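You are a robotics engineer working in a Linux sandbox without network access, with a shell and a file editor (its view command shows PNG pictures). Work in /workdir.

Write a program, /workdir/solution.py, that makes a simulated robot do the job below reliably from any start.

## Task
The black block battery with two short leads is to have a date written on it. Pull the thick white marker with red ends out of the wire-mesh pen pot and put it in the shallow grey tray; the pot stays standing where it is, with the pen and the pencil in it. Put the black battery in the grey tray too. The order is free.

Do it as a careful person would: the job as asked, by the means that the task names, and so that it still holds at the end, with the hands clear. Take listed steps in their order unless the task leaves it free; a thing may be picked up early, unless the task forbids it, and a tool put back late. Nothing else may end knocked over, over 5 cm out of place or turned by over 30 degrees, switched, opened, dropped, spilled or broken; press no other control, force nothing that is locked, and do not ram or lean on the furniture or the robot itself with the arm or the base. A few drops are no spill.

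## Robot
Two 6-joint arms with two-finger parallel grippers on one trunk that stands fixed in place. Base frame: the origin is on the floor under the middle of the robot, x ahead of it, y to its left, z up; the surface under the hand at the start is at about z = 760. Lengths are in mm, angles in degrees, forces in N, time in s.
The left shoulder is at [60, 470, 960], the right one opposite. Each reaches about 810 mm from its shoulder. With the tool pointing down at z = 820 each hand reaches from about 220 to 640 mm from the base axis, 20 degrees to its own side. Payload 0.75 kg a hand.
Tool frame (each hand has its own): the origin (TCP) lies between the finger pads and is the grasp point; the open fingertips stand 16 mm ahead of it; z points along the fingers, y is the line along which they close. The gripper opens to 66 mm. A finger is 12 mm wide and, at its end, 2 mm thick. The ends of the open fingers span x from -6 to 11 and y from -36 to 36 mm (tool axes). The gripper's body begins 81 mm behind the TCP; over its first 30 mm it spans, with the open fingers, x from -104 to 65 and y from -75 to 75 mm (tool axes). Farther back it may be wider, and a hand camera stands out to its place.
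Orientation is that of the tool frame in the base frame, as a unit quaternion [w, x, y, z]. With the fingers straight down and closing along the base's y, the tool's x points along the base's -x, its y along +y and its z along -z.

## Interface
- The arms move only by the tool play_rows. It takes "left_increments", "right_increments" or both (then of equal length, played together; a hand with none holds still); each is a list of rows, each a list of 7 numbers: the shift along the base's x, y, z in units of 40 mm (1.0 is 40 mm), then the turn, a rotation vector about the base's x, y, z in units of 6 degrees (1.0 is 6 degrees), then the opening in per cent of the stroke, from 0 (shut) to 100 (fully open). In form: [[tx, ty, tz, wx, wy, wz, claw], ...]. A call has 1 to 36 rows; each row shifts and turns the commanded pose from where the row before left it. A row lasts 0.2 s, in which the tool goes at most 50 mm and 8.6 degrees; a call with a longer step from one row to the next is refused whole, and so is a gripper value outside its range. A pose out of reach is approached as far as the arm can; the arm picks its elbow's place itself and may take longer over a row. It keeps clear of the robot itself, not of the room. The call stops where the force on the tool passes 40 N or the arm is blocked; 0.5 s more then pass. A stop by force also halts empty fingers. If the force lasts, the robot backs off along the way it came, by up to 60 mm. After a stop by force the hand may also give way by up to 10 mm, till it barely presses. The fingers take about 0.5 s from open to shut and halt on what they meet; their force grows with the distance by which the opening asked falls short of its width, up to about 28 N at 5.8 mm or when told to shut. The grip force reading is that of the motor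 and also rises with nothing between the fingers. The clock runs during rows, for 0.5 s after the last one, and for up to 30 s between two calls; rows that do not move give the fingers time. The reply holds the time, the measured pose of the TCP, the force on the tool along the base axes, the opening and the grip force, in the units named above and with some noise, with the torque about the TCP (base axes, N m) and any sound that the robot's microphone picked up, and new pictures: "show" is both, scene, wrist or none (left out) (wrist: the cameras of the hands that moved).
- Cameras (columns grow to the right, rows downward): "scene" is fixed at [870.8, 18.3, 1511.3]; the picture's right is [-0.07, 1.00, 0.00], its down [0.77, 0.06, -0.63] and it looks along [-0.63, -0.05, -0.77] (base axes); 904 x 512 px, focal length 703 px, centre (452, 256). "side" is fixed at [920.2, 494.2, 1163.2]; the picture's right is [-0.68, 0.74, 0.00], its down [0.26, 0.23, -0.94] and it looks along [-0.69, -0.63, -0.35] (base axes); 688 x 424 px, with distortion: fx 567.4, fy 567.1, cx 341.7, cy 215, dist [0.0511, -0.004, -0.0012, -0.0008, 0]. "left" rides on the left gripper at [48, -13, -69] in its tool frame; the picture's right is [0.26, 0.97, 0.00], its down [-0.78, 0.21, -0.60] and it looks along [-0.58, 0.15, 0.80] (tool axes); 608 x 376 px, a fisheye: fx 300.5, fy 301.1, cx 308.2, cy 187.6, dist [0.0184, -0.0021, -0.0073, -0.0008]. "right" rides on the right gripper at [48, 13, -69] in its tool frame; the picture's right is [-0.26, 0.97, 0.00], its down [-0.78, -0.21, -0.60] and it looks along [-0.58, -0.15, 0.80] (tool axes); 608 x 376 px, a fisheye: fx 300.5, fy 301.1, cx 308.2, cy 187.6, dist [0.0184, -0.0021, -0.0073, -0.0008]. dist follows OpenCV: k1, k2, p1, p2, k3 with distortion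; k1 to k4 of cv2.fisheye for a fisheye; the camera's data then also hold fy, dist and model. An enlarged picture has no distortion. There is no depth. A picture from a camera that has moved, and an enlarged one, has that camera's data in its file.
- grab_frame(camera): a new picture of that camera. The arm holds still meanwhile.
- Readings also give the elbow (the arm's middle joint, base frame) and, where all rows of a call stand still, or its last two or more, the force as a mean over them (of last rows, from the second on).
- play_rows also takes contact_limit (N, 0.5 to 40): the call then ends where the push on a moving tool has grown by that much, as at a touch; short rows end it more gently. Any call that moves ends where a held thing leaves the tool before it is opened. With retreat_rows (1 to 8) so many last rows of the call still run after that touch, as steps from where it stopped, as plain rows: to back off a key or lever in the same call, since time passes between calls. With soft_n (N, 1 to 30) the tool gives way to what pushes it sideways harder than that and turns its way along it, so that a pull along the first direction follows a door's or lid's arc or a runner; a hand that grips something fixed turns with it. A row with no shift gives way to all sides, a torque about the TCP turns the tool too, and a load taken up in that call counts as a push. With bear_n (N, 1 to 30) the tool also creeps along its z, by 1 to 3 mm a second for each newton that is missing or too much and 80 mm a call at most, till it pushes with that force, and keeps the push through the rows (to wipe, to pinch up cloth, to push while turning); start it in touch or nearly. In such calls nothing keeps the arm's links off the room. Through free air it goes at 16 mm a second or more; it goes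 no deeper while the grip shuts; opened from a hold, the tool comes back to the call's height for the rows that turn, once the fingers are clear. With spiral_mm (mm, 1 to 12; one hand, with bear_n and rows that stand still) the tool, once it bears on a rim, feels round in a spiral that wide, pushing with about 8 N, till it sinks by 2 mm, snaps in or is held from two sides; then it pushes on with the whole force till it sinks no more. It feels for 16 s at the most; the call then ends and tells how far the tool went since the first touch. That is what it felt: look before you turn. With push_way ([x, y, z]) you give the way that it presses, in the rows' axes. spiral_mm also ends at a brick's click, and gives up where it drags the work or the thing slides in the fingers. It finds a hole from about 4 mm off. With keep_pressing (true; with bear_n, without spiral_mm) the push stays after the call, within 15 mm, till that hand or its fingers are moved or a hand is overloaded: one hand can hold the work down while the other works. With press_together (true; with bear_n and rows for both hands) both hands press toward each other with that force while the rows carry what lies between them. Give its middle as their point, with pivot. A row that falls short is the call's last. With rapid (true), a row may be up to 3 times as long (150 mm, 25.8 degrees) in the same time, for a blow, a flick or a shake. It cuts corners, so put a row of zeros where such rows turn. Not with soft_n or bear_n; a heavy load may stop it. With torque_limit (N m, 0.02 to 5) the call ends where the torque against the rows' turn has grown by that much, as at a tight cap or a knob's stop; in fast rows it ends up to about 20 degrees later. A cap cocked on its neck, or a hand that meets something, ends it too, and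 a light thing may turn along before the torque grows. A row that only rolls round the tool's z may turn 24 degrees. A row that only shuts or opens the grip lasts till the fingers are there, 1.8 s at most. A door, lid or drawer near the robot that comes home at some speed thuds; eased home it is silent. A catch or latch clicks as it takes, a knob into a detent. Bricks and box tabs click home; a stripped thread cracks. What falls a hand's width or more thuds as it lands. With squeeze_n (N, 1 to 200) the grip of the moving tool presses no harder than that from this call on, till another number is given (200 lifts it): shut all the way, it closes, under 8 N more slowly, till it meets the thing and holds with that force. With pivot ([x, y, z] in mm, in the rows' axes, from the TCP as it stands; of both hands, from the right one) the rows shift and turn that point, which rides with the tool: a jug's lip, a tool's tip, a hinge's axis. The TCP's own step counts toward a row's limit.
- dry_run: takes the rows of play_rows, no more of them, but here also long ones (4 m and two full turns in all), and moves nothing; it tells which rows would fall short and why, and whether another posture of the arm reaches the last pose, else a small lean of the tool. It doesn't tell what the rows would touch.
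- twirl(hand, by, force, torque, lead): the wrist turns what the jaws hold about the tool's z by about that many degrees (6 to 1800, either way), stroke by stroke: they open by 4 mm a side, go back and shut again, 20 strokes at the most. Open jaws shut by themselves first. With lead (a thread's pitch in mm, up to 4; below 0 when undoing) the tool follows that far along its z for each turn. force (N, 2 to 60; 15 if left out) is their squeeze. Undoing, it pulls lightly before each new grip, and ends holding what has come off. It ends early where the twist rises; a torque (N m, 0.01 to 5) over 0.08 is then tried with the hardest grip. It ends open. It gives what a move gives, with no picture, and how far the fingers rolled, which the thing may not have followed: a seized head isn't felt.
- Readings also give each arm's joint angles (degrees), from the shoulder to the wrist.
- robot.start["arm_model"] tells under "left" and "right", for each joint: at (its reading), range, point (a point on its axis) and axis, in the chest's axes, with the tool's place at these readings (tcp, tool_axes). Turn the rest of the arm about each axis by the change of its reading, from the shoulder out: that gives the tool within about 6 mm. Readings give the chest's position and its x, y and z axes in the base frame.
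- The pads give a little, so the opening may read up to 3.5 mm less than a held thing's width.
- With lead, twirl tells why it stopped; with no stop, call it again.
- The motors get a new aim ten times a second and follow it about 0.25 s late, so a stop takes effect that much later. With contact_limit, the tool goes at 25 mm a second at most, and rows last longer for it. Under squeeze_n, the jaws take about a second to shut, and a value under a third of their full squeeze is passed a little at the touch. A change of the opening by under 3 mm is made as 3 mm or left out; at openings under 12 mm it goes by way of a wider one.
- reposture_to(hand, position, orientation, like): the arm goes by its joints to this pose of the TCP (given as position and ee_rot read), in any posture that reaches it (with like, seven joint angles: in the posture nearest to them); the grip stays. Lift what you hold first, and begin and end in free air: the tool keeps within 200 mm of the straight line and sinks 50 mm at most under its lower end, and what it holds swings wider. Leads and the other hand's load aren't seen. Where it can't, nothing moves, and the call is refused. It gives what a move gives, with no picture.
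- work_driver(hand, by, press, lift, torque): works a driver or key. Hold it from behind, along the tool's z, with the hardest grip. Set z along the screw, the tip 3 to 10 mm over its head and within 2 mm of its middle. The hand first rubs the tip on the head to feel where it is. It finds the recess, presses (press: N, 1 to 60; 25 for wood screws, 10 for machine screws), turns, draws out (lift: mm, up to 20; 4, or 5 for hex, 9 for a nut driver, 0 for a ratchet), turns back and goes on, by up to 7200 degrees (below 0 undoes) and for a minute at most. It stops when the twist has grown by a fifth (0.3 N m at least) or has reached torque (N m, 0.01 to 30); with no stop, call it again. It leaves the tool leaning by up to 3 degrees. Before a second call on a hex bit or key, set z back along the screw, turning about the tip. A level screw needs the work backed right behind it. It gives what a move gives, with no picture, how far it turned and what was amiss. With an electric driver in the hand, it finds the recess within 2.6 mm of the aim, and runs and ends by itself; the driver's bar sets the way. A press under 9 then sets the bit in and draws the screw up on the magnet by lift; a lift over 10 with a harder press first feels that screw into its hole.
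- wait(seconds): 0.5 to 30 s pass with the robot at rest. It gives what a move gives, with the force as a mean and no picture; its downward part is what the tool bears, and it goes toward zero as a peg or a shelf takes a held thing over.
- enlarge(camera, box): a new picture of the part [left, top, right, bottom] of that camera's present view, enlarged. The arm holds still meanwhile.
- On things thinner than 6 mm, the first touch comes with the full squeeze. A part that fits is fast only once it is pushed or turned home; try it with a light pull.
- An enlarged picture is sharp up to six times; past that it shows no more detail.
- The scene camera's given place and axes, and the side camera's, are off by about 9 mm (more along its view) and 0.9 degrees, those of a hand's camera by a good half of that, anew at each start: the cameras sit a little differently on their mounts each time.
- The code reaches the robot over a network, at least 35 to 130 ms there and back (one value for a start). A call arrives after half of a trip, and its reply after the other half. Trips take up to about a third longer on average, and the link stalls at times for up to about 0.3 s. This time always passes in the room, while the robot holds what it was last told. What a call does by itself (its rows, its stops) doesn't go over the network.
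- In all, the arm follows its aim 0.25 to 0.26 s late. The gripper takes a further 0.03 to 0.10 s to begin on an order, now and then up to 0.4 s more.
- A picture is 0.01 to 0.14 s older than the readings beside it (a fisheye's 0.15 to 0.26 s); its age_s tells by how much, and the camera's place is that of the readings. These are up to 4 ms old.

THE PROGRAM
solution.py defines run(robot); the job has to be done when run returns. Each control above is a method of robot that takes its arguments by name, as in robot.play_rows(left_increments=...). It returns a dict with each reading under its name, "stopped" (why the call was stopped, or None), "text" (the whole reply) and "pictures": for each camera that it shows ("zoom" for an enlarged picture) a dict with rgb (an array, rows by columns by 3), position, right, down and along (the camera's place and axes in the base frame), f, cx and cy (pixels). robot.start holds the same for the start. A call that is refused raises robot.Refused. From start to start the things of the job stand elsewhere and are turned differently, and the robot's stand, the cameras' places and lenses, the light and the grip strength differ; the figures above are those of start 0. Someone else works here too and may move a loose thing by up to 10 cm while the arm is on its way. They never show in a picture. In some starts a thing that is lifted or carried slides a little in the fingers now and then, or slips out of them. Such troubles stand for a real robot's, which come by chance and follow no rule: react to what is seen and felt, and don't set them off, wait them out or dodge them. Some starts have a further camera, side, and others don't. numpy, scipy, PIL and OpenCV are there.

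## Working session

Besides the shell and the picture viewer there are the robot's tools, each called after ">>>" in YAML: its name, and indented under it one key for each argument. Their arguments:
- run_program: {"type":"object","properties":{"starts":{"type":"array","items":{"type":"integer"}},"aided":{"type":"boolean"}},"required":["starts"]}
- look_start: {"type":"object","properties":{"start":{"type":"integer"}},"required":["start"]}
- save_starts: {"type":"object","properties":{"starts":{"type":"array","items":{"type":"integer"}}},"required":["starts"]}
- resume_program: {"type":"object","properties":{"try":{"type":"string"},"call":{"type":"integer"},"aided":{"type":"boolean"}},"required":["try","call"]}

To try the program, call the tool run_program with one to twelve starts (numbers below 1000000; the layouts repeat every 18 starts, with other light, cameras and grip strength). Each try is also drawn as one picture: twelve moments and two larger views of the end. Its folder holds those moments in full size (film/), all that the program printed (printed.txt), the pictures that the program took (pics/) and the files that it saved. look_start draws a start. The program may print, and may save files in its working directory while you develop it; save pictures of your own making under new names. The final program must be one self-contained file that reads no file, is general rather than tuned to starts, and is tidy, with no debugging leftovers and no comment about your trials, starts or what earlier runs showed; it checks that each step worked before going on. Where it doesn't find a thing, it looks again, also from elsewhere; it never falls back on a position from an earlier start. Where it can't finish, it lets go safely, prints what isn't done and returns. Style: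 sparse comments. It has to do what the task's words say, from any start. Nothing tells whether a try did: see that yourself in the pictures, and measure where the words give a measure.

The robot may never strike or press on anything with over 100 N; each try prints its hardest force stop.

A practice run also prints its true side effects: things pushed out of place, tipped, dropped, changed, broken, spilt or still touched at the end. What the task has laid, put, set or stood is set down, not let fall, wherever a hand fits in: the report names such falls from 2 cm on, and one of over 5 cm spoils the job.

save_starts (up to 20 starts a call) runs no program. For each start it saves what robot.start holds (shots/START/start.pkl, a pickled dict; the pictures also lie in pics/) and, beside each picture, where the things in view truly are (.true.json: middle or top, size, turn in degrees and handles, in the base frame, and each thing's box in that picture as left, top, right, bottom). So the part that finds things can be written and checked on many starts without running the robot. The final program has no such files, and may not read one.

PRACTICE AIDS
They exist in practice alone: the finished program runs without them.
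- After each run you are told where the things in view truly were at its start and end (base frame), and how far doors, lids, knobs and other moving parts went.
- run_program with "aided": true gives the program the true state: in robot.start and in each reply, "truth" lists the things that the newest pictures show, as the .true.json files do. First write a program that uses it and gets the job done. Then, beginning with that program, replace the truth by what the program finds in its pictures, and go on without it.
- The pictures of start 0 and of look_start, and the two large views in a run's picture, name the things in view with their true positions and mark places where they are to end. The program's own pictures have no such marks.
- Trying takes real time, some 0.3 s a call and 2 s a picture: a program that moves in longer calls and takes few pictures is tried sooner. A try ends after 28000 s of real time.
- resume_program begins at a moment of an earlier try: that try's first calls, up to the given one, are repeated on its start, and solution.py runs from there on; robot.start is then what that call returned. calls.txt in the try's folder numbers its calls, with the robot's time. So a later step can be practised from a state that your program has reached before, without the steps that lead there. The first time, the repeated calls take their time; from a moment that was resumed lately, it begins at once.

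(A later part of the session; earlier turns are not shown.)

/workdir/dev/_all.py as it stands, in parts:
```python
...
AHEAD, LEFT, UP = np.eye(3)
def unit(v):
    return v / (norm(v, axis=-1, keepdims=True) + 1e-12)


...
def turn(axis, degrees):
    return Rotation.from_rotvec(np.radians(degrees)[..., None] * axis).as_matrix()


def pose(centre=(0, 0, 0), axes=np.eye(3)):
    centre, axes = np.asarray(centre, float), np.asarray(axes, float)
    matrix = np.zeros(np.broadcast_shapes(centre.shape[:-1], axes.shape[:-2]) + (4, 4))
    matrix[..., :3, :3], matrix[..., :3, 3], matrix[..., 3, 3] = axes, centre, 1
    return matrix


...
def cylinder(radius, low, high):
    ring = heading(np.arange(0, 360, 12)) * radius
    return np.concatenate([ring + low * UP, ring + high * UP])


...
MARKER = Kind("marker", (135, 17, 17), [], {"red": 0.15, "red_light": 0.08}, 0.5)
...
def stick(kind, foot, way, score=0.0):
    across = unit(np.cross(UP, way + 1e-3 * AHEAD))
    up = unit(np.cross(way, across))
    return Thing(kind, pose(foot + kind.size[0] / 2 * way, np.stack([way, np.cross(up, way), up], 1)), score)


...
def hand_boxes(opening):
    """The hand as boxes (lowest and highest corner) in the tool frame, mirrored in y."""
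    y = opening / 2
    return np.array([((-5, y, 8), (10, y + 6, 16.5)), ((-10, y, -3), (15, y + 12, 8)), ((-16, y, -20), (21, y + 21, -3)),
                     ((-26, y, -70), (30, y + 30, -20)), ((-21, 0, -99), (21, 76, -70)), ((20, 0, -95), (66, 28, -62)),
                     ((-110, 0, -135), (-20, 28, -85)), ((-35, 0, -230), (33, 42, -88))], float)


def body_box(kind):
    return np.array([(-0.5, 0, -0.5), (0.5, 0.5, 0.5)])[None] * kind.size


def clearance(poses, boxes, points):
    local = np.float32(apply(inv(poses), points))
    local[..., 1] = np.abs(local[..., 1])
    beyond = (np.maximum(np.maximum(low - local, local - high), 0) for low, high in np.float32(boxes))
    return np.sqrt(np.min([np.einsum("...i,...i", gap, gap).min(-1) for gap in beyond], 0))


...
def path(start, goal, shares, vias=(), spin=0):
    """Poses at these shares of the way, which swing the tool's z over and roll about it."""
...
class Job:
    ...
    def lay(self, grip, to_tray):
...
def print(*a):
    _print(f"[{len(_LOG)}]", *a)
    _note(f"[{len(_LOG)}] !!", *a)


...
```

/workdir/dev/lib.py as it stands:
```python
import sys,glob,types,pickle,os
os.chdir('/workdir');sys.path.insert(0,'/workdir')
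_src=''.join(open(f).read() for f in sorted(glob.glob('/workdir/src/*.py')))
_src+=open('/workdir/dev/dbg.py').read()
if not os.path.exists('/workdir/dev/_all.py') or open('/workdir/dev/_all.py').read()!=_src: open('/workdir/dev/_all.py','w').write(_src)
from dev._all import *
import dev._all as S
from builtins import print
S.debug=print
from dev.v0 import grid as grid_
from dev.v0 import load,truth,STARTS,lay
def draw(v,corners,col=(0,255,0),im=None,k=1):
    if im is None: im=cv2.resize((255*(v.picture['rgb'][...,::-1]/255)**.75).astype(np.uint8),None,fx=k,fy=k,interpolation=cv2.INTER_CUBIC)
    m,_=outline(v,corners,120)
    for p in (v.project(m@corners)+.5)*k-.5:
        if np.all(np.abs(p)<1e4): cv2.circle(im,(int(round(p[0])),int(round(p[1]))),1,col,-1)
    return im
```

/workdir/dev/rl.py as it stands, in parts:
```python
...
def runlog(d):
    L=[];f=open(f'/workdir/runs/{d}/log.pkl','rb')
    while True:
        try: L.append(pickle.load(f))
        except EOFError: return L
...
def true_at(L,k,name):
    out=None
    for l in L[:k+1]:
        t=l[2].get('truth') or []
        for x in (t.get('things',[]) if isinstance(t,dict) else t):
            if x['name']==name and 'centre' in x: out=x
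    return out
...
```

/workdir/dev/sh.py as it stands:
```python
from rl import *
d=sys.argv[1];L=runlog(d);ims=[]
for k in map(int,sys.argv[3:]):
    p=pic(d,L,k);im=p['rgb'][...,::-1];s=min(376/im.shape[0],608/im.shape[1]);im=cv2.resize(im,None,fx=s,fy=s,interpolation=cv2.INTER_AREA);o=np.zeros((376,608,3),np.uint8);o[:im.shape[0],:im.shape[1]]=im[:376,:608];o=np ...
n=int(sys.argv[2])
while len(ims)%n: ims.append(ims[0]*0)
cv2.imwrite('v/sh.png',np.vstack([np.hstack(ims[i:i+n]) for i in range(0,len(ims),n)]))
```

View /workdir/start0/pics/000_scene.png

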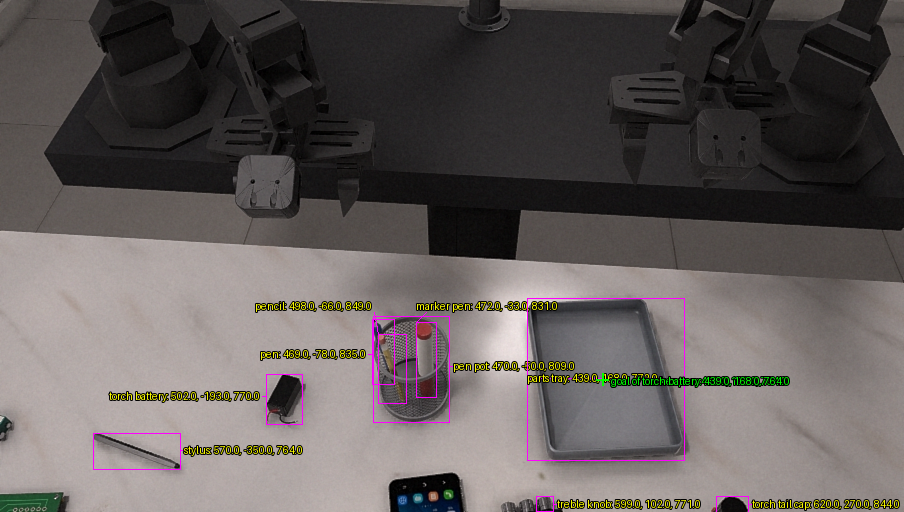

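```bash
cd /workdir/dev; cat > e15.py <<'EOF'
# clearance of hand / held thing to the true torch, pot pens, along the commanded rows of past runs
from rl import *
def tp(r,side):
    w,x,y,z=r[side+'_ee_rot'];return pose(r[side+'_position'],Rotation.from_quat([x,y,z,w]).as_matrix())
def tpose(t):
    return t
out=[]
for d in sorted(sum([glob.glob(f'runs/{n}_start*') for n in sys.argv[1:]],[])):
    d=os.path.basename(d);L=runlog(d);i=int(d.split('start')[1]);p=lay(i%18)['pen pot'];R=turn(UP,p['yaw']+90)
    c=np.array(p['centre'])*(1,1,0)+R@[150,320,0];torch=c+np.concatenate([cylinder(15,z,z+15) for z in (775,805,837)])
    last=L[0][2];best_=(999,)
    held=None
    for k,(name,args,r) in enumerate(L):
        if name=='play_rows':
            key=[a for a in args if a.endswith('increments')][0];side=key.split('_')[0];P=[tp(last,side)]
            for row in args[key]:
                Q=P[-1].copy();Q[:3,3]+=40*np.array(row[:3]);Q[:3,:3]=Rotation.from_rotvec(6*np.array(row[3:6]),degrees=True).as_matrix()@Q[:3,:3];P.append(Q)
            P=np.array(P);w=last[side+'_gripper_width']
            g=clearance(P,hand_boxes(w),torch)
            if 12<w<18 and args[key][0][6]==0:
                if held is None:
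                    m=true_at(L,k-1,'marker pen');way=unit(np.array(m['centre'])-P[0][:3,3]) if m else -UP
                    held=inv(P[0])@stick(MARKER,np.array(m['centre'])-67*way,way).pose if m and m['centre'][2]>815 else pose([0,0,9])
                g=np.minimum(g,clearance(P@held,body_box(MARKER),torch))
            else: held=None
            if g.min()<best_[0]: best_=(round(float(g.min())),k,f'{g.argmin()}/{len(P)}',w)
        if 'left_position' in r: last=r
    out.append((best_,d))
for b,d in sorted(out)[:25]: print(d,b)
print(len(out))
EOF
OMP_NUM_THREADS=1 python e15.py 013 014 015 016 017 018 019 020 021
```

```text
020_start230 (0, 66, '0/16', 47.9)
015_start36 (0, 86, '13/23', 15.4)
021_start234 (0, 87, '12/26', 15.4)
018_start218 (0, 247, '25/29', 15.6)
014_start15 (10, 52, '17/27', 15.4)
020_start229 (10, 71, '20/33', 15.5)
020_start227 (19, 72, '15/29', 15.4)
020_start231 (30, 105, '1/3', 21.1)
016_start203 (32, 73, '12/26', 15.6)
021_start233 (36, 73, '11/21', 15.4)
015_start69 (39, 38, '18/22', 65.9)
014_start14 (43, 67, '18/29', 15.6)
020_start226 (45, 81, '10/21', 15.7)
019_start212 (46, 68, '18/30', 15.1)
015_start87 (48, 57, '0/4', 20.8)
014_start12 (48, 70, '19/32', 15.1)
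019_start217 (51, 114, '0/5', 15.6)
016_start204 (54, 73, '0/4', 65.9)
013_start1 (57, 135, '19/20', 15.6)
014_start13 (61, 47, '0/2', 66.0)
021_start236 (61, 83, '0/3', 48.1)
021_start238 (63, 75, '0/3', 15.6)
015_start76 (64, 45, '9/11', 66.0)
015_start12 (65, 72, '20/35', 15.5)
019_start220 (67, 78, '0/3', 15.6)
73
```

```bash
cd /workdir/runs; sed -n '/^\[68\]/,$p' 021_start236/trace.txt | grep -v " mount " | sed -E 's/pencil\([^)]*\)//; s/ pen\([^)]*\)//' | cut -c1-170
```

```text
[68] !! Trying again: the marker has slipped out of the fingers
   [69] t137.4 left at [554.7 152.3 962.1] err [-0.6  0.1 -3.3] [ 0.   0.  -0.3] F [15.7, -6.2, -3.1] w 0.0 sl 27.0 
   [70] t138.8 left at [554.7 152.  963.9] err [ 0.  -0.3  1.8] [0. 0. 0.] F [-1.1, -0.2, -6.4] w 15.9 sl 26.0 
   [71] t140.9 left at [ 555.6  150.9 1084.4] err [ 0.9 -1.1 20.5] [-1.  -1.8  0. ] F [-24.2, 9.1, -10.5] w 15.9 sl -15.0 
[71] travel left [ 556.  151. 1084.] [  60.  720. 1030.] 757.0 ([[308.0, 435.0, 1057.0]], 0)
   [72] t147.4 left at [  58.8  715.3 1035.5] err [-1.2 -4.7  5.5] [ 0.2 -0.1 -0.8] F [1.8, -9.4, -5.0] w 15.9 sl 40.0 
[76] seen scene  pot(479,-51,809 yaw2 el0 s0.83) tray(400,120,772 yaw78 el-0 s0.78) battery(372,99,770 yaw85 el0 s1.25) marker(552,153,770 yaw167 el-1 s0.72)
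[76] plan left cost 22 43 tray [524. 160. 781.] z [ 0.14 -0.03 -0.99] y [0.23 0.97 0.  ]
[76] travel left [  59.  715. 1035.] [479. 171. 886.] 704.0 ([[269.0, 443.0, 961.0]], 0)
   [77] t162.0 left at [474.5 175.9 882.8] err [-5.   5.2 -3.2] [ 0.3 -0.1  0.4] F [-13.8, 10.1, 0.5] w 66.1 sl 87.0 
[78] seek marker(558,150,769 yaw167 el-3 s0.37)
[78] plan left cost 21 40 tray [530. 156. 782.] z [ 0.14 -0.03 -0.99] y [0.22 0.98 0.  ]
   [79] t168.2 left at [519.7 157.7 863.2] err [-0.4 -0.6 -1.6] [ 0.2 -0.1 -0.5] F [-17.2, 11.7, 0.2] w 48.1 sl 45.0 
   [80] t169.4 left at [527.3 158.7 829.9] err [ 2.4  1.5 -0.2] [ 0.2  0.4 -0. ] F [-16.5, 10.6, 2.1] w 48.1 sl 44.0 
[81] track marker(554,151,772 yaw167 el-4 s0.97) [-4.7  1.  -0.5] [-0.1 -0.7 -0.2]
[81] miss [ 6.7 -2.1 39.3]
   [82] t172.6 left at [528.8 157.  795.2] err [ 3.2 -0.1  4.8] [-0.6 -0.4  0. ] F [1.6, -0.5, 4.4] w 48.1 sl 48.0 
   [83] t173.6 left at [525.7 156.8 790.3] err [ 0.1 -0.3 -0.1] [-0.4 -0.2  0.1] F [2.2, -0.6, 3.3] w 48.1 sl 50.0 
[84] track marker(545,151,781 yaw168 el-1 s0.96) [-8.5  0.   8. ] [0.5 2.  0.5]
[84] miss [ 6.9 -1.9 -9.5]
   [85] t176.1 left at [517.3 161.  779.1] err [  0.2   4.2 -11.4] [0.7 0.3 0.6] F [19.2, -11.5, -0.5] w 48.1 sl 56.0 
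   [86] t177.0 left at [510.  157.1 779.2] err [ -7.1   0.3 -11.3] [ 0.9  1.6 -0.1] F [6.7, -3.6, -6.7] w 48.1 sl 56.0 
   [87] t178.0 left at [513.1 155.2 788.3] err [-4.  -1.6 -2.2] [ 0.4  0.6 -0.6] F [6.0, -5.1, -6.6] w 48.1 sl 56.0 
[88] track marker(546,151,772 yaw167 el-3 s0.98) [ 0.7  0.3 -0.8] [ 0.2  0.7 -0.4]
[88] miss [-4.   3.2 -0.6]
   [89] t182.9 left at [521.  150.  780.9] err [ 7.7 -5.1 -8.4] [-1.7 -2.3  0.4] F [-7.3, 3.6, 13.2] w 48.1 sl 57.0 
   [90] t186.5 left at [520.9 150.1 780.9] err [-0.1  0.1  0. ] [ 0.1 -0.1  0. ] F [1.3, -1.9, 8.9] w 48.1 sl 57.0 
[90] touch 2.6 rise 2.5
   [91] t188.1 left at [523.1 154.7 778. ] err [ 2.2  4.6 -0.4] [ 0.4  0.1 -0.1] F [-6.6, 6.1, 7.5] w 15.4 sl 57.0 
[91] width 15.4
      TRUE marker pen [534. 158. 784.] yaw -13.0 tilt 17
      TRUE torch battery [368.  91. 774.] yaw -93.0 tilt 0
      TRUE parts tray [383. 123. 772.] yaw -99.0 tilt 0
   [92] t189.4 left at [514.8 158.6 793.1] err [ -8.3   3.9 -29.9] [ 1.3  2.5 -0. ] F [1.1, -0.1, -8.5] w 15.4 sl 56.0 
      TRUE marker pen [542. 152. 814.] yaw -13.0 tilt 16
   [93] t190.6 left at [522.5 152.9 823. ] err [-0.6 -1.8  0. ] [-0.2  0.  -0. ] F [-1.0, -0.2, -8.5] w 15.4 sl 54.0 
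[93] travel left [522. 153. 823.] [410. 137. 831.] 395.0 ([[522.0, 153.0, 831.0], [410.0, 137.0, 831.0]], 0)
      TRUE marker pen [412. 125. 819.] yaw -105.0 tilt 26
      TRUE torch battery [320. 103. 774.] yaw -103.0 tilt 0
      TRUE parts tray [340. 132. 772.] yaw -110.0 tilt 0
   [94] t195.0 left at [418.5 134.7 843.1] err [ 8.2 -2.5 11.8] [-1.3  3.5  0.4] F [13.3, -11.0, -5.8] w 15.4 sl 89.0 
      TRUE marker pen [403. 127. 811.] yaw -105.0 tilt 22
   [95] t195.9 left at [408.2 136.9 833.4] err [-2.1 -0.3  2.1] [-0.   0.4 -0.4] F [14.5, -11.6, -3.6] w 15.4 sl 88.0 
[96] held 0.0 [ 0.7 -0.7  0.9] [0.3 3.6 1.8]
[96] tray tray(376,96,775 yaw80 el-0 s0.10) [-18.  -22.2   2.3] [-0.5 -0.1  1.9]
[97] tray scene tray(349,138,772 yaw71 el0 s0.56)
[97] !! Trying again: the tray is not where it was seen
[97] travel left [408. 137. 833.] [346. 163. 831.] 309.0 ([[377.0, 150.0, 832.0]], 0)
      TRUE marker pen [338. 151. 812.] yaw -112.0 tilt 22
   [98] t199.5 left at [344.9 160.5 833.8] err [-1.  -2.3  2.5] [-0.1  0.4 -0.1] F [11.1, -11.1, -4.6] w 15.4 sl 79.0 
[99] held 0.1 [ 1.7 -4.8  1.7] [ 0.4 13.   2.1]
[99] tray tray(345,130,772 yaw70 el-1 s0.69) [-4.9 -8.1 -0.7] [-0.7  0.2 -0.8]
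[99] goal [341. 155. 781.] [333. 134. 774.] z [-0.03 -0.07 -1.  ] 64.0
      TRUE marker pen [338. 145. 811.] yaw -112.0 tilt 23
      TRUE torch battery [320.  97. 774.] yaw -107.0 tilt 0
   [100] t201.9 left at [344.7 153.6 833.2] err [ 3.3 -1.2  9.9] [-0.9 -1.2 -0.1] F [6.0, -4.2, 3.3] w 15.4 sl 76.0 
      TRUE marker pen [336. 145. 807.] yaw -112.0 tilt 20
   [101] t202.9 left at [342.9 154.9 828.2] err [1.5 0.1 4.9] [-0.5 -0.8 -0. ] F [-0.7, 2.3, 5.0] w 15.4 sl 75.0 
      TRUE marker pen [335. 145. 793.] yaw -111.0 tilt 17
      TRUE torch battery [317.  93. 774.] yaw -110.0 tilt 0
   [102] t204.3 left at [341.7 155.4 808.9] err [0.3 0.6 1.6] [-0.2 -0.2  0.3] F [2.2, -0.5, 7.6] w 15.4 sl 71.0 
   [103] t207.8 left at [341.6 155.1 808.2] err [-0.1 -0.3 -0.7] [-0.2  0.   0. ] F [0.9, 1.3, 7.9] w 15.4 sl 70.0 
[103] above 26.9
      TRUE marker pen [326. 151. 805.] yaw -112.0 tilt 14
      TRUE torch battery [315.  94. 774.] yaw -107.0 tilt 0
   [104] t209.0 left at [334.4 161.1 820.2] err [ -7.    6.3 -21.1] [ 1.9  2.2 -0.2] F [-0.3, 0.3, -8.9] w 15.4 sl 81.0 
[104] !! Trying again: the marker did not come to rest where it should
[104] travel left [334. 161. 820.] [341. 155. 831.] 211.0 ([[338.0, 158.0, 826.0]], 0)
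      TRUE marker pen [334. 145. 816.] yaw -111.0 tilt 16
   [105] t210.2 left at [340.8 155.4 832.1] err [-0.3  0.5  0.8] [0.3 0.1 0. ] F [3.0, -3.2, -7.1] w 15.4 sl 79.0 
[106] held 0.54 [4.8 1.5 7.3] [ 0.1 -0.3 -0.1]
[106] tray tray(344,127,772 yaw70 el0 s0.69) [-0.8 -3.1 -0.5] [ 0.  -0.1  0.2]
[106] goal [339. 148. 789.] [332. 131. 774.] z [-0.02 -0.07 -1.  ] 66.0
      TRUE marker pen [334. 137. 820.] yaw -111.0 tilt 17
   [107] t212.8 left at [340.7 147.1 837.1] err [ 2.  -0.7  6.1] [-0.5 -0.5 -0.3] F [-0.9, 0.8, -3.5] w 15.4 sl 79.0 
   [108] t213.8 left at [340.6 145.3 836.9] err [ 1.9 -2.5  5.9] [-0.8 -0.9  0.3] F [4.7, -3.0, 0.4] w 15.4 sl 78.0 
      TRUE marker pen [333. 135. 819.] yaw -111.0 tilt 17
   [109] t214.8 left at [339.4 145.  835.7] err [ 0.7 -2.8  4.7] [-0.8 -0.5 -0.3] F [-2.0, 2.5, 3.2] w 15.4 sl 79.0 
      TRUE marker pen [331. 138. 797.] yaw -111.0 tilt 17
   [110] t216.1 left at [337.5 147.9 813.8] err [-1.2  0.1 -1.2] [ 0.1  0.1 -0. ] F [-3.2, 3.6, 2.8] w 15.4 sl 74.0 
      TRUE marker pen [333. 137. 792.] yaw -110.0 tilt 17
   [111] t219.7 left at [339.3 146.9 808.1] err [ 1.8 -1.  -5.7] [-0.4 -0.3  0. ] F [-0.6, 0.6, 8.1] w 15.4 sl 71.0 
[111] above 19.1
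      TRUE marker pen [325. 145. 813.] yaw -111.0 tilt 14
      TRUE torch battery [313.  97. 774.] yaw -104.0 tilt 0
   [112] t221.1 left at [331.9 154.4 828.9] err [ -6.8   6.6 -20.1] [ 2.   1.9 -0.1] F [0.3, -0.3, -9.3] w 15.4 sl 83.0 
[112] !! Trying again: the marker did not come to rest where it should
[112] travel left [332. 154. 829.] [312. -47. 832.] 536.0 ([[322.0, 54.0, 890.0]], 0)
      TRUE marker pen [325. -58. 822.] yaw -66.0 tilt 19
   [113] t224.0 left at [317.4 -50.2 840.4] err [ 5.1 -3.2  8.4] [ 0.9 -2.   0. ] F [-9.6, 22.6, -0.3] w 15.4 sl 15.0 
      TRUE marker pen [318. -57. 809.] yaw -66.0 tilt 18
   [114] t225.0 left at [310.3 -48.9 827.7] err [-2.  -1.9 -4.3] [ 0.6 -0.2  0.1] F [5.9, -12.6, 1.6] w 15.4 sl 19.0 
[115] held 0.5 [-0.2  0.9  0.3] [-0.5  2.8 -0.2]
[115] goal [312. -47. 782.] [320. -63. 767.] z [ 0.03 -0.07 -1.  ] 25.0
      TRUE marker pen [319. -53. 799.] yaw -66.0 tilt 17
   [116] t227.3 left at [312.3 -44.6 818.1] err [ 0.   2.4 -5.9] [ 0.5  0.5 -0. ] F [7.6, -15.8, -1.3] w 15.4 sl 23.0 
      TRUE marker pen [321. -54. 803.] yaw -66.0 tilt 17
   [117] t228.2 left at [313.9 -45.7 822.2] err [ 1.6  1.3 -1.8] [ 0.5  0.2 -0.1] F [-4.3, 10.2, -4.3] w 15.4 sl 21.0 
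      TRUE marker pen [322. -57. 797.] yaw -66.0 tilt 17
   [118] t229.4 left at [314.5 -48.7 815.6] err [ 2.2 -1.7  7.6] [-0.9 -0.5 -0.1] F [5.6, -11.4, 0.4] w 15.4 sl 24.0 
      TRUE marker pen [320. -57. 795.] yaw -66.0 tilt 17
   [119] t230.4 left at [312.2 -48.1 813.4] err [-0.1 -1.1  5.4] [-0.7 -0.4  0.4] F [4.0, -6.0, 1.8] w 15.4 sl 25.0 
      TRUE marker pen [320. -58. 769.] yaw -66.0 tilt 17
   [120] t234.0 left at [312.4 -49.5 785.9] err [  0.2  -1.4 -27.5] [-0.5 -0.2 -0.1] F [0.7, -0.6, 7.6] w 15.4 sl 28.0 
   [121] t237.6 left at [312.4 -49.7 785.7] err [ 0.  -0.2 -0.2] [-0.1 -0.1  0. ] F [-1.6, 5.4, 7.7] w 15.4 sl 28.0 
[121] above 3.7
      TRUE marker pen [319. -55. 769.] yaw -66.0 tilt 17
   [122] t238.6 left at [310.8 -46.5 786.1] err [ -1.6   3.2 -13.6] [1.  0.5 0. ] F [-3.8, 7.8, 0.1] w 15.4 sl 28.0 
   [123] t240.0 left at [310.5 -46.2 786.2] err [-0.3  0.3  0.1] [ 0.2  0.1 -0. ] F [0.1, 1.6, -0.1] w 30.4 sl 27.0 
   [124] t242.1 left at [309.8 -46.9 869.6] err [ -0.7  -0.7 -16.6] [1.5 0.8 0.1] F [6.1, -10.4, -6.0] w 30.4 sl 11.0 
[124] travel left [310. -47. 870.] [  60.  720. 1030.] 822.0 ([[185.0, 337.0, 950.0]], 0)
   [125] t249.0 left at [  64.1  710.6 1057.4] err [ 4.1 -9.4 27.4] [ 2.5  0.1 -0.3] F [-0.1, -9.6, -6.1] w 30.4 sl 41.0 
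[125] travel right [ 298. -407. 1034.] [ 310. -470. 1030.] 65.0 ([[304.0, -438.0, 1032.0]], 0)
   [126] t250.4 right at [ 307.9 -469.9 1033.2] err [-2.1  0.1  3.2] [ 0.2 -1.1 -0.1] F [-0.5, 1.1, 5.6] w 34.8 sl 83.0 
[130] seen scene  pot(479,-51,809 yaw4 el0 s0.86) tray(352,131,772 yaw71 el-0 s0.84) battery(315,106,770 yaw76 el-0 s1.21) marker(327,-54,764 yaw114 el-1 s1.25)
[130] plan left cost 19 37 tray [345. -94. 778.] z [ 0.17 -0.37 -0.91] y [0.91 0.41 0.  ]
[130] travel left [  64.  711. 1057.] [288.  33. 837.] 757.0 ([[256.0, 292.0, 947.0]], 0)
   [131] t263.5 left at [284.9  43.6 834.2] err [-3.2 10.5 -2.4] [0.4 0.5 0.4] F [-4.6, 10.9, 3.7] w 65.5 sl 29.0 
   [132] t264.4 left at [287.5  33.9 835.8] err [-0.6  0.8 -0.8] [-0.3 -0.1 -0.3] F [-5.1, 11.8, 2.2] w 65.5 sl 29.0 
[133] seek marker(272,43,764 yaw114 el1 s0.17) marker(318,-63,775 yaw114 el-1 s0.85)
[133] plan left cost 23 31 tray [307. -37. 781.] z [ 0.06 -0.13 -0.99] y [0.91 0.41 0.  ]
[133] travel left [288.  34. 831.] [288.   5. 886.] 79.0 ([[288.0, 20.0, 858.0]], 0)
   [134] t270.4 left at [291.    4.9 885.6] err [ 3.2 -0.4  0. ] [ 0.1 -0.1 -0.1] F [-8.3, 16.6, -0.8] w 65.5 sl 66.0 
[135] seek marker(324,-64,767 yaw115 el-1 s0.83) marker(796,-218,769 yaw135 el1 s0.35) marker(850,-317,771 yaw110 el0 s0.00)
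[135] plan left cost 23 31 tray [312. -38. 781.] z [ 0.06 -0.13 -0.99] y [0.91 0.42 0.  ]
   [136] t275.4 left at [306.2 -27.2 862.4] err [-1.3  1.1 -0.9] [ 0.4 -0.1  0.2] F [-8.7, 17.4, 0.6] w 47.6 sl 48.0 
   [137] t276.6 left at [309.4 -36.6 832.7] err [-0.1 -3.9  4.1] [-0.6 -0.3 -0.2] F [0.5, -0.7, 4.5] w 47.6 sl 46.0 
   [138] t277.5 left at [308.3 -35.1 827.4] err [-1.2 -2.4 -1.2] [ 0.   0.1 -0.2] F [-2.3, 2.8, 3.8] w 47.6 sl 46.0 
[139] track marker(321,-63,770 yaw115 el0 s0.91) [-3.4  1.  -0. ] [1.1 0.8 0.3]
[139] miss [ 3.6 -0.7 38.1]
   [140] t280.6 left at [308.6 -34.5 787.4] err [ 0.2  2.4 -1.7] [0.3 0.4 0.1] F [-4.0, 5.9, 4.2] w 47.6 sl 48.0 
[141] track marker(319,-63,769 yaw115 el-1 s0.95) [-1.2  0.2 -1.2] [-0.1  0.4 -0.3]
[141] miss [-1.4 -2.2 -0.6]
   [142] t285.4 left at [309.3 -35.2 777.9] err [  0.6  -0.7 -10.4] [-0.2 -0.1  0.4] F [-4.7, 6.5, 8.1] w 47.3 sl 49.0 
   [143] t289.0 left at [309.3 -35.2 777.8] err [ 0.   0.  -0.1] [0. 0. 0.] F [-4.0, 5.9, 9.1] w 47.3 sl 49.0 
[143] touch 0.0 rise 0.4
      TRUE marker pen [327. -52. 768.] yaw -65.0 tilt 39
   [144] t290.4 left at [313.9 -33.  777.3] err [ 4.6  2.2 -0.5] [ 0.3 -0.4  0. ] F [-2.4, 9.1, 7.4] w 15.7 sl 48.0 
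[144] width 15.7
      TRUE marker pen [321. -45. 773.] yaw -65.0 tilt 35
   [145] t291.7 left at [308.3 -27.2 792.1] err [ -5.6   5.8 -30.2] [ 2.5  1.3 -0.1] F [0.5, -0.3, -7.7] w 15.4 sl 46.0 
      TRUE marker pen [324. -55. 806.] yaw -65.0 tilt 34
   [146] t292.9 left at [311.6 -36.2 823.5] err [-2.3 -3.2  1.2] [-0.   0.4 -0. ] F [-0.6, -0.2, -8.6] w 15.4 sl 43.0 
[146] travel left [312. -36. 824.] [362. 147. 832.] 448.0 ([[312.0, -36.0, 832.0], [362.0, 147.0, 832.0]], 0)
      TRUE marker pen [355. 120. 828.] yaw -103.0 tilt 32
   [147] t295.4 left at [363.3 143.2 845.6] err [ 1.2 -3.9 14.1] [-1.8  2.3 -0.2] F [10.5, -10.5, -5.4] w 15.4 sl 85.0 
      TRUE marker pen [358. 127. 818.] yaw -103.0 tilt 34
   [148] t296.4 left at [365.  148.6 836.3] err [2.9 1.5 4.8] [-0.2 -0.2 -0. ] F [8.5, -8.3, -2.6] w 15.4 sl 79.0 
[149] held 0.68 [-0.7 -1.8  2.4] [ 0.3 -2.5  3. ]
[149] tray tray(343,125,770 yaw70 el-1 s0.62) [-1.7  2.  -2.1] [-0.5  0.  -0.6]
[149] goal [361. 149. 785.] [354. 121. 774.] z [-0.02 -0.07 -1.  ] 68.0
      TRUE marker pen [356. 127. 815.] yaw -104.0 tilt 36
   [150] t298.8 left at [362.5 147.5 836.8] err [ 1.7 -2.   9.7] [-1.2 -1.   0.1] F [0.8, 0.6, 4.0] w 15.4 sl 79.0 
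      TRUE marker pen [351. 130. 805.] yaw -104.0 tilt 34
   [151] t299.8 left at [358.8 150.6 826.9] err [-2.   1.1 -0.2] [ 0.2  0.2 -0.2] F [-7.4, 7.5, 1.4] w 15.4 sl 80.0 
      TRUE marker pen [353. 129. 788.] yaw -104.0 tilt 35
   [152] t301.0 left at [360.6 148.7 812.3] err [-0.2 -0.8  1.2] [ 0.1 -0.  -0.2] F [-3.4, 4.9, 4.1] w 15.4 sl 76.0 
      TRUE marker pen [355. 126. 777.] yaw -104.0 tilt 35
   [153] t304.5 left at [362.4 146.8 798.4] err [  1.8  -1.9 -13.9] [-0.4 -0.3 -0.1] F [1.2, -1.7, 7.7] w 15.4 sl 71.0 
      TRUE marker pen [355. 126. 772.] yaw -104.0 tilt 35
   [154] t308.1 left at [362.5 146.7 790.6] err [ 0.1 -0.1 -7.8] [0. 0. 0.] F [-0.7, 0.7, 9.6] w 15.4 sl 69.0 
[154] above 5.5
      TRUE marker pen [352. 129. 772.] yaw -103.0 tilt 34
      TRUE torch battery [310.  99. 774.] yaw -103.0 tilt 0
      TRUE parts tray [337. 134. 772.] yaw -109.0 tilt 0
   [155] t309.2 left at [358.9 149.5 790.5] err [ -3.6   2.8 -14.1] [0.8 0.8 0.4] F [0.6, -1.8, -3.2] w 15.4 sl 71.0 
   [156] t310.5 left at [359.1 149.9 790.7] err [0.2 0.4 0.2] [ 0.3  0.1 -0. ] F [2.5, -1.2, -3.3] w 30.4 sl 72.0 
   [157] t312.7 left at [359.1 149.3 883.3] err [ 0.  -0.6 -7.4] [ 0.7  0.7 -0. ] F [0.3, 0.3, -8.4] w 30.4 sl 85.0 
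[157] travel left [359. 149. 883.] [  60.  720. 1030.] 661.0 ([[210.0, 435.0, 957.0]], -360)
   [158] t317.1 left at [202.3 451.1 983.3] err [ 142.3 -268.9  -46.7] [  0.7   1.1 -89.7] F [9.0, -1.9, 2.4] w 30.4 sl 66.0 
   [159] t321.3 left at [  63.3  714.  1046.6] err [ 3.3 -6.  16.6] [ 0.7  2.2 -0.6] F [0.9, -9.5, -5.9] w 30.4 sl 43.0 
[163] seen scene  pot(479,-51,809 yaw4 el0 s0.89) tray(348,134,772 yaw71 el-0 s0.74) battery(312,108,770 yaw77 el0 s1.21) marker(361,128,769 yaw76 el-0 s1.24)
[163] !! Both lie in the tray.
```

```bash
cd /workdir/dev; python sh.py 021_start236 2 78 88 96 97; python - <<'EOF'
import pickle
from rl import *
L=runlog('021_start236')
for k in (94,):
    print(np.round(L[k][1]['left_increments'],2)); print(L[k][2]['text'][:1500])
EOF
```

```text
[[ 0.    0.    0.11  0.08  0.04 -0.52  0.  ]
 [-0.01 -0.    0.1   0.08  0.04 -0.56  0.  ]
 [-0.13 -0.02  0.    0.09  0.04 -0.66  0.  ]
 [-0.16 -0.02  0.    0.1   0.05 -0.78  0.  ]
 [-0.18 -0.03  0.    0.1   0.06 -0.91  0.  ]
 [-0.21 -0.03  0.    0.11  0.07 -1.04  0.  ]
 [-0.23 -0.03  0.    0.1   0.07 -1.15  0.  ]
 [-0.25 -0.03  0.    0.09  0.07 -1.22  0.  ]
 [-0.25 -0.04  0.    0.07  0.07 -1.25  0.  ]
 [-0.25 -0.03  0.    0.05  0.06 -1.23  0.  ]
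 [-0.23 -0.03  0.    0.03  0.06 -1.16  0.  ]
 [-0.21 -0.03  0.    0.01  0.05 -1.05  0.  ]
 [-0.18 -0.03  0.    0.    0.04 -0.92  0.  ]
 [-0.16 -0.02  0.   -0.01  0.04 -0.78  0.  ]
 [-0.13 -0.02  0.   -0.01  0.03 -0.66  0.  ]
 [-0.11 -0.02  0.   -0.01  0.02 -0.57  0.  ]
 [-0.1  -0.01  0.   -0.02  0.02 -0.52  0.  ]
 [ 0.    0.    0.    0.    0.    0.    0.  ]]
time: 195.0
left_position: [418.5, 134.7, 843.1]
left_ee_rot: [0.015, 0.777, 0.627, -0.062]
left_force: [13.3, -11.0, -5.8]
left_wrist_torque: [-0.15, -0.32, 0.0]
left_gripper_width: 15.4
left_finger_force: 32.9
left_joint angles: [40.2, 34.6, 0.0, 81.5, 8.0, 63.8, -65.6]
left_elbow: [228.1, 329.0, 1173.0]
right_position: [297.2, -407.2, 1032.4]
right_ee_rot: [0.004, -0.129, 0.992, 0.0]
right_force: [-0.1, 0.1, -0.7]
right_wrist_torque: [0.0, -0.03, -0.01]
right_gripper_width: 34.8
right_finger_force: 0.0
right_joint angles: [14.9, -21.6, 0.0, 117.1, -0.1, 84.1, 0.0]
right_elbow: [6.9, -484.0, 1261.3]
left joints allow a turn about the tool's z of: [110.0, -240.0]
chest position: [0.0, -0.0, 960.0]
chest axes: [[1.0, 0.0, 0.0], [0.0, 1.0, 0.0], [0.0, 0.0, 1.0]]
```

View /workdir/v/sh.png

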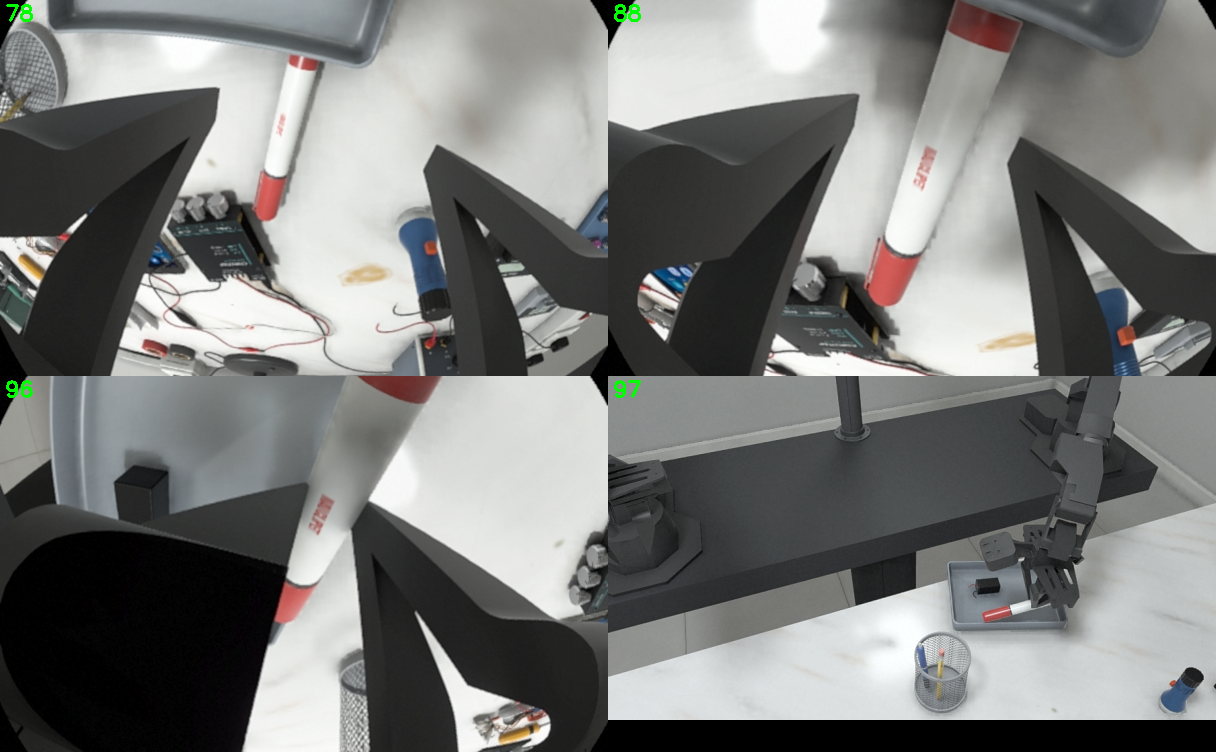

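```bash
cd /workdir/runs; sed -n '/^\[4[0-9]\]/,/^\[9[5-9]\]/p' 021_start237/trace.txt | grep -v " mount " | sed -E 's/pencil\([^)]*\)//; s/ pen\([^)]*\)//' | cut -c1-150 | head -90; echo ......; sed -n '/^\[15[5-9]\]/,/^\[17[0-9]\]/p' 021_start231/trace.txt | cut -c1-150
```

```text
[41] seen side pot(477,-30,809 yaw-4 el0 s0.84) tray(398,181,772 yaw155 el-0 s0.68) battery(311,7,770 yaw43 el0 s1.28)
[41] plan left cost 0 9 tray [307. -15. 779.] z [ 0.  0. -1.] y [-0.68  0.73  0.  ]
[41] travel left [ 298.  534. 1036.] [296. -25. 889.] 578.0 ([[297.0, 254.0, 962.0]], 0)
   [42] t84.5 left at [297.8 -20.  884.6] err [ 1.9  5.1 -4.4] [ 0.8 -0.2 -0.1] F [-10.0, 22.6, -1.3] w 65.9 sl 24.0 
[43] seek battery(460,-222,775 yaw178 el-0 s0.36) battery(257,-32,768 yaw90 el0 s0.22) battery(306,-12,767 yaw44 el0 s0.89) battery(461,-224,774 yaw17
[43] plan left cost 0 8 tray [308. -11. 779.] z [ 0.  0. -1.] y [-0.7   0.72  0.  ]
   [44] t89.7 left at [306.7 -13.7 864.6] err [-1.1 -3.   2.6] [0.2 0.1 0. ] F [1.3, -2.9, 5.4] w 48.1 sl 31.0 
   [45] t90.9 left at [307.4  -9.3 824.8] err [-0.4  1.4 -2.2] [0. 0. 0.] F [1.9, -5.6, 3.2] w 48.1 sl 42.0 
[46] track battery(304,-12,767 yaw44 el1 s0.78) [-1.9  0.9 -3.4] [-1.4 -2.7 -0.2]
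[46] miss [ 1.2  0.4 40.3]
   [47] t94.2 left at [308.2 -10.2 791.1] err [ 2.3 -0.4  4.1] [-0.3 -0.1  0.3] F [0.1, 1.0, 4.8] w 48.1 sl 45.0 
   [48] t95.2 left at [306.3  -9.3 785.7] err [ 0.4  0.5 -1.3] [0.1 0.  0.1] F [-4.0, 11.7, 3.6] w 48.1 sl 45.0 
[49] track battery(300,-15,773 yaw44 el1 s0.85) [-4.1 -3.2  3.3] [ 0.2 -1.6 -0.2]
[49] miss [ 5.8  0.5 -4.8]
   [50] t100.1 left at [305.8  -8.7 777.7] err [-0.4  0.6 -4.5] [ 0.2  0.1 -0. ] F [-3.9, 9.0, 8.8] w 47.0 sl 45.0 
[50] touch 1.0 rise 3.0
   [51] t101.5 left at [306.5  -9.6 776.5] err [ 0.7 -0.9 -0.2] [-0.3 -0.2 -0. ] F [6.5, -9.7, 11.7] w 21.1 sl 46.0 
[51] width 21.1
      TRUE torch battery [293.   7. 786.] yaw 44.0 tilt 3
   [52] t102.9 left at [301.7  -0.8 791.8] err [ -4.8   8.8 -29.7] [ 2.6  1.3 -0.1] F [0.9, -1.3, -8.8] w 21.1 sl 45.0 
      TRUE torch battery [299.  -4. 814.] yaw 44.0 tilt 0
   [53] t104.1 left at [306.4 -11.7 820.6] err [-0.1 -2.1 -0.9] [ 0.4  0.3 -0. ] F [1.2, -0.7, -9.1] w 21.1 sl 39.0 
[53] travel left [306. -12. 821.] [343. 161. 831.] 431.0 ([[306.0, -12.0, 831.0], [343.0, 161.0, 831.0]], 0)
      TRUE torch battery [333. 159. 820.] yaw 67.0 tilt 33
   [54] t106.5 left at [342.6 155.3 844. ] err [-0.4 -5.8 13.5] [-0.5 -1.1 -0.4] F [10.4, -13.9, -5.0] w 21.1 sl 57.0 
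      TRUE torch battery [335. 163. 816.] yaw 67.0 tilt 33
   [55] t107.5 left at [344.9 160.  840.8] err [ 1.9 -1.1 10.3] [-1.  -0.9 -0. ] F [3.0, -3.5, 0.6] w 21.1 sl 58.0 
      TRUE torch battery [334. 164. 811.] yaw 67.0 tilt 33
   [56] t108.5 left at [343.8 160.9 835.2] err [ 0.8 -0.2  4.7] [-0.4 -0.5  0.4] F [-8.0, 8.2, 0.8] w 21.1 sl 57.0 
[57] tray tray(387,164,772 yaw155 el-1 s0.86) [12.  -0.2 -0.3] [ 0.8 -1.2 -1.2]
[57] goal [355. 162. 781.] [351. 154. 774.] z [-0. -0. -1.] 60.0
      TRUE torch battery [342. 167. 798.] yaw 65.0 tilt 34
   [58] t110.6 left at [351.9 163.3 822.6] err [-3.   1.8  0.1] [ 0.2  0.3 -0. ] F [-9.3, 8.7, 4.1] w 21.1 sl 60.0 
      TRUE torch battery [347. 163. 787.] yaw 66.0 tilt 26
   [59] t112.0 left at [357.1 160.9 811.1] err [ 2.2 -0.6  4.6] [-0.3 -0.2  0.1] F [-7.8, 9.1, 8.9] w 20.7 sl 60.0 
      TRUE torch battery [349. 161. 784.] yaw 67.0 tilt 21
   [60] t113.0 left at [358.7 159.5 808.8] err [ 3.8 -2.   2.3] [-0.7 -0.6  0.1] F [-3.1, 6.0, 10.7] w 20.7 sl 60.0 
   [61] t116.6 left at [358.5 159.4 808.4] err [-0.2 -0.1 -0.4] [0. 0. 0.] F [-2.3, 2.8, 8.1] w 20.7 sl 60.0 
[61] above 27.9
      TRUE torch battery [337. 171. 794.] yaw 65.0 tilt 22
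   [62] t117.8 left at [348.1 168.4 818. ] err [ -6.8   6.9 -22.5] [2.  2.1 0.1] F [2.7, -0.7, -10.4] w 20.7 sl 60.0 
[62] !! Trying again: the battery did not come to rest where it should
[62] travel left [348. 168. 818.] [355. 162. 831.] 208.0 ([[351.0, 165.0, 824.0]], 0)
      TRUE torch battery [344. 163. 806.] yaw 67.0 tilt 21
   [63] t119.0 left at [354.9 161.2 830.2] err [ 0.1 -0.4 -0.3] [ 0.6  0.1 -0. ] F [4.4, -4.2, -6.7] w 20.7 sl 59.0 
[64] tray tray(387,164,772 yaw156 el-0 s0.86) [ 0.5 -0.3 -0.2] [ 0.7 -0.8  0.2]
[64] goal [355. 161. 781.] [352. 154. 774.] z [-0. -0. -1.] 59.0
      TRUE torch battery [347. 159. 805.] yaw 68.0 tilt 20
   [65] t121.0 left at [356.9 157.5 829.2] err [ 1.6 -3.7  6.6] [-0.7 -0.6 -0.4] F [8.7, -10.1, -2.9] w 20.7 sl 59.0 
      TRUE torch battery [346. 161. 803.] yaw 68.0 tilt 20
   [66] t122.1 left at [356.  159.8 827.3] err [ 0.7 -1.4  4.7] [-0.7 -0.4 -0.1] F [6.2, -7.4, -0.3] w 20.7 sl 59.0 
      TRUE torch battery [346. 162. 790.] yaw 68.0 tilt 20
   [67] t123.5 left at [356.3 160.7 814.3] err [ 1.  -0.5  7.7] [-0.5 -0.6  0.2] F [-1.7, 1.9, 5.6] w 20.7 sl 59.0 
      TRUE torch battery [346. 163. 784.] yaw 68.0 tilt 20
   [68] t124.6 left at [355.9 161.3 808.5] err [0.6 0.1 1.9] [-0.2 -0.3  0.2] F [-1.5, 1.9, 8.0] w 20.7 sl 59.0 
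   [69] t128.2 left at [356.1 161.  808.1] err [ 0.2 -0.3 -0.4] [0. 0. 0.] F [-7.0, 6.1, 9.3] w 20.7 sl 59.0 
[69] above 27.5
      TRUE torch battery [339. 169. 794.] yaw 67.0 tilt 21
   [70] t129.4 left at [349.9 167.  818.3] err [ -5.4   5.8 -22.3] [1.9 1.8 0.2] F [1.0, -0.4, -10.4] w 20.7 sl 59.0 
[70] !! Trying again: the battery did not come to rest where it should
[70] travel left [350. 167. 818.] [355. 161. 831.] 208.0 ([[353.0, 164.0, 824.0]], 0)
      TRUE torch battery [344. 163. 806.] yaw 67.0 tilt 20
   [71] t130.6 left at [354.9 161.1 830.8] err [-0.4 -0.1  0.2] [ 0.2  0.3 -0.2] F [4.0, -4.9, -8.3] w 20.7 sl 59.0 
[72] tray tray(387,165,772 yaw156 el-1 s0.91) [-0.6  0.6 -0. ] [ 0.9 -1.4  0.2]
[72] goal [355. 162. 781.] [352. 154. 774.] z [-0. -0. -1.] 59.0
      TRUE torch battery [347. 160. 805.] yaw 68.0 tilt 19
   [73] t132.6 left at [357.5 158.7 830.1] err [ 2.7 -3.   7.6] [-0.8 -0.7 -0.3] F [7.7, -10.1, -2.0] w 20.7 sl 59.0 
      TRUE torch battery [347. 161. 803.] yaw 69.0 tilt 19
   [74] t133.7 left at [357.4 159.8 828. ] err [ 2.6 -1.9  5.5] [-0.7 -0.9  0.4] F [5.0, -4.2, 0.2] w 20.7 sl 58.0 
   [75] t134.7 left at [356.3 160.6 827.3] err [ 1.5 -1.1  4.8] [-0.5 -0.6  0.1] F [0.2, 0.7, 3.3] w 20.7 sl 59.0 
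      TRUE torch battery [344. 164. 784.] yaw 68.0 tilt 20
   [76] t136.1 left at [354.  162.  808.4] err [-0.8  0.3  1.9] [ 0.1  0.2 -0.3] F [2.3, -0.1, 7.3] w 20.7 sl 59.0 
   [77] t139.7 left at [354.3 161.5 808.1] err [ 0.3 -0.5 -0.3] [-0.3 -0.2  0. ] F [0.0, 1.3, 8.8] w 20.7 sl 59.0 
[77] above 27.6
      TRUE torch battery [337. 169. 794.] yaw 67.0 tilt 20
   [78] t140.9 left at [348.2 167.8 818.1] err [ -6.6   6.1 -22.4] [ 2.   2.  -0.3] F [-0.7, -1.1, -9.7] w 20.7 sl 59.0 
[78] !! Trying again: the battery did not come to rest where it should
[78] travel left [348. 168. 818.] [305.  56. 827.] 434.0 ([[348.0, 168.0, 827.0], [305.0, 56.0, 827.0]], 0)
      TRUE torch battery [317.  54. 817.] yaw -101.0 tilt 29
   [79] t148.3 left at [310.4  53.6 842.7] err [ 5.8 -2.4 16.2] [2.6 2.6 0.5] F [-8.4, 16.4, 0.5] w 20.7 sl 71.0 
      TRUE torch battery [311.  56. 790.] yaw -103.0 tilt 30
   [80] t149.3 left at [303.2  56.9 816.4] err [ -1.4   0.9 -10.1] [ 1.   1.1 -0.3] F [7.6, -11.0, -2.4] w 20.7 sl 71.0 
      TRUE torch battery [313.  57. 793.] yaw -103.0 tilt 30
   [81] t150.4 left at [304.6  57.8 818.7] err [-0.   1.8 -7.8] [ 0.8  0.2 -0.1] F [10.6, -16.8, -5.6] w 20.7 sl 71.0 
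[82] goal [305.  56. 777.] [307.  64. 770.] z [ 0.  0. -1.] 71.0
   [83] t152.2 left at [304.8  56.2 818.7] err [0.2 0.2 0.2] [ 0.1 -0.1  0.2] F [6.7, -10.5, -6.9] w 20.7 sl 71.0 
      TRUE torch battery [315.  52. 790.] yaw -104.0 tilt 32
   [84] t153.7 left at [306.1  52.8 815.3] err [ 1.5 -3.2 12.8] [-1.4 -0.9  0. ] F [4.5, -6.5, 1.8] w 20.7 sl 71.0 
      TRUE torch battery [313.  53. 784.] yaw -104.0 tilt 31
   [85] t154.7 left at [304.5  54.1 809.6] err [-0.1 -1.9  7.1] [-1.  -0.3  0.2] F [-0.7, 1.1, 4.9] w 20.7 sl 71.0 
......
[156] travel left [301.  -6. 821.] [390. 242. 831.] 527.0 ([[301.0, -6.0, 831.0], [390.0, 242.0, 831.0]], 0)
      TRUE torch battery [386. 240. 838.] yaw 46.0 tilt 2
   [157] t437.9 left at [391.3 233.4 845.7] err [ 1.5 -8.1 15. ] [-0.4 -1.4 -0.4] F [14.7, -10.3, -4.7] w 21.1 sl 82.0 
      TRUE torch battery [386. 247. 833.] yaw 47.0 tilt 2
   [158] t438.9 left at [391.7 240.2 841.4] err [ 1.9 -1.3 10.7] [-0.8 -1.1  0.2] F [6.5, -4.9, 2.3] w 21.1 sl 80.0 
      TRUE torch battery [385. 249. 825.] yaw 47.0 tilt 1
   [159] t439.9 left at [390.2 241.7 833.3] err [0.4 0.2 2.6] [-0.4 -0.4  0.2] F [-1.1, 0.7, 3.1] w 21.1 sl 78.0 
[160] tray tray(373,172,770 yaw130 el0 s0.74) [-17.2 -13.8  -2.3] [ 0.6 -0.4 -1.6]
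[160] goal [374. 228. 781.] [373. 227. 774.] z [ 0.  0. -1.] 63.0
      TRUE torch battery [371. 235. 813.] yaw 45.0 tilt 0
   [161] t442.0 left at [376.2 228.6 823.6] err [2.1 0.9 0.9] [-0.1 -0.  -0.1] F [4.8, -2.3, 5.9] w 21.1 sl 76.0 
      TRUE torch battery [368. 235. 796.] yaw 45.0 tilt 0
   [162] t443.3 left at [373.7 227.9 806.3] err [-0.4  0.2 -0.4] [-0.   0.1 -0.1] F [4.6, -2.4, 5.1] w 21.1 sl 71.0 
      TRUE torch battery [368. 234. 791.] yaw 45.0 tilt 1
   [163] t446.9 left at [374.  226.8 801.8] err [ 0.3 -1.1 -4.5] [-0.1 -0.3  0. ] F [1.6, -0.8, 8.1] w 21.1 sl 68.0 
[163] above 21.1
      TRUE torch battery [360. 240. 812.] yaw 45.0 tilt 3
   [164] t448.1 left at [365.9 233.3 821.7] err [ -8.2   5.6 -19. ] [ 1.9  2.3 -0.1] F [-2.4, 2.9, -10.3] w 21.1 sl 81.0 
[164] !! Trying again: the battery did not come to rest where it should
[164] travel left [366. 233. 822.] [374. 228. 831.] 254.0 ([[370.0, 230.0, 826.0]], 0)
      TRUE torch battery [369. 235. 821.] yaw 40.0 tilt 0
   [165] t449.8 left at [373.1 228.  830.8] err [-1.1  0.4  0.1] [0.1 0.1 0.4] F [-2.3, 1.0, -8.1] w 21.1 sl 79.0 
[166] tray tray(386,179,772 yaw130 el1 s0.61) [13.8  7.4 -0.9] [1.1 0.  0.3]
[166] goal [388. 235. 781.] [387. 234. 774.] z [ 0.  0. -1.] 64.0
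      TRUE torch battery [386. 240. 825.] yaw 39.0 tilt 2
   [167] t451.7 left at [390.4 232.4 836.2] err [ 2.7 -2.7 13.5] [-1.6 -1.4 -0.4] F [-10.6, 5.8, 2.3] w 21.1 sl 77.0 
      TRUE torch battery [384. 243. 812.] yaw 40.0 tilt 1
   [168] t452.7 left at [388.8 236.  823. ] err [1.1 0.9 0.3] [-0.1 -0.1  0.1] F [-10.5, 8.4, 2.2] w 21.1 sl 77.0 
      TRUE torch battery [384. 242. 795.] yaw 40.0 tilt 0
   [169] t454.1 left at [388.5 234.2 806.6] err [ 0.8 -0.9 -0.1] [0.2 0.2 0.2] F [-9.0, 6.6, 3.8] w 21.1 sl 73.0 
      TRUE torch battery [387. 240. 774.] yaw 40.0 tilt 1
   [170] t457.6 left at [391.  231.9 785.5] err [  2.5  -2.3 -21.1] [-0.3 -0.5 -0.1] F [-0.7, 0.6, 6.4] w 21.1 sl 66.0 
   [171] t461.2 left at [391.5 231.4 785.2] err [ 0.5 -0.5 -0.3] [-0.1 -0.3 -0. ] F [0.9, -0.1, 7.4] w 21.1 sl 65.0 
[171] above 4.5
```

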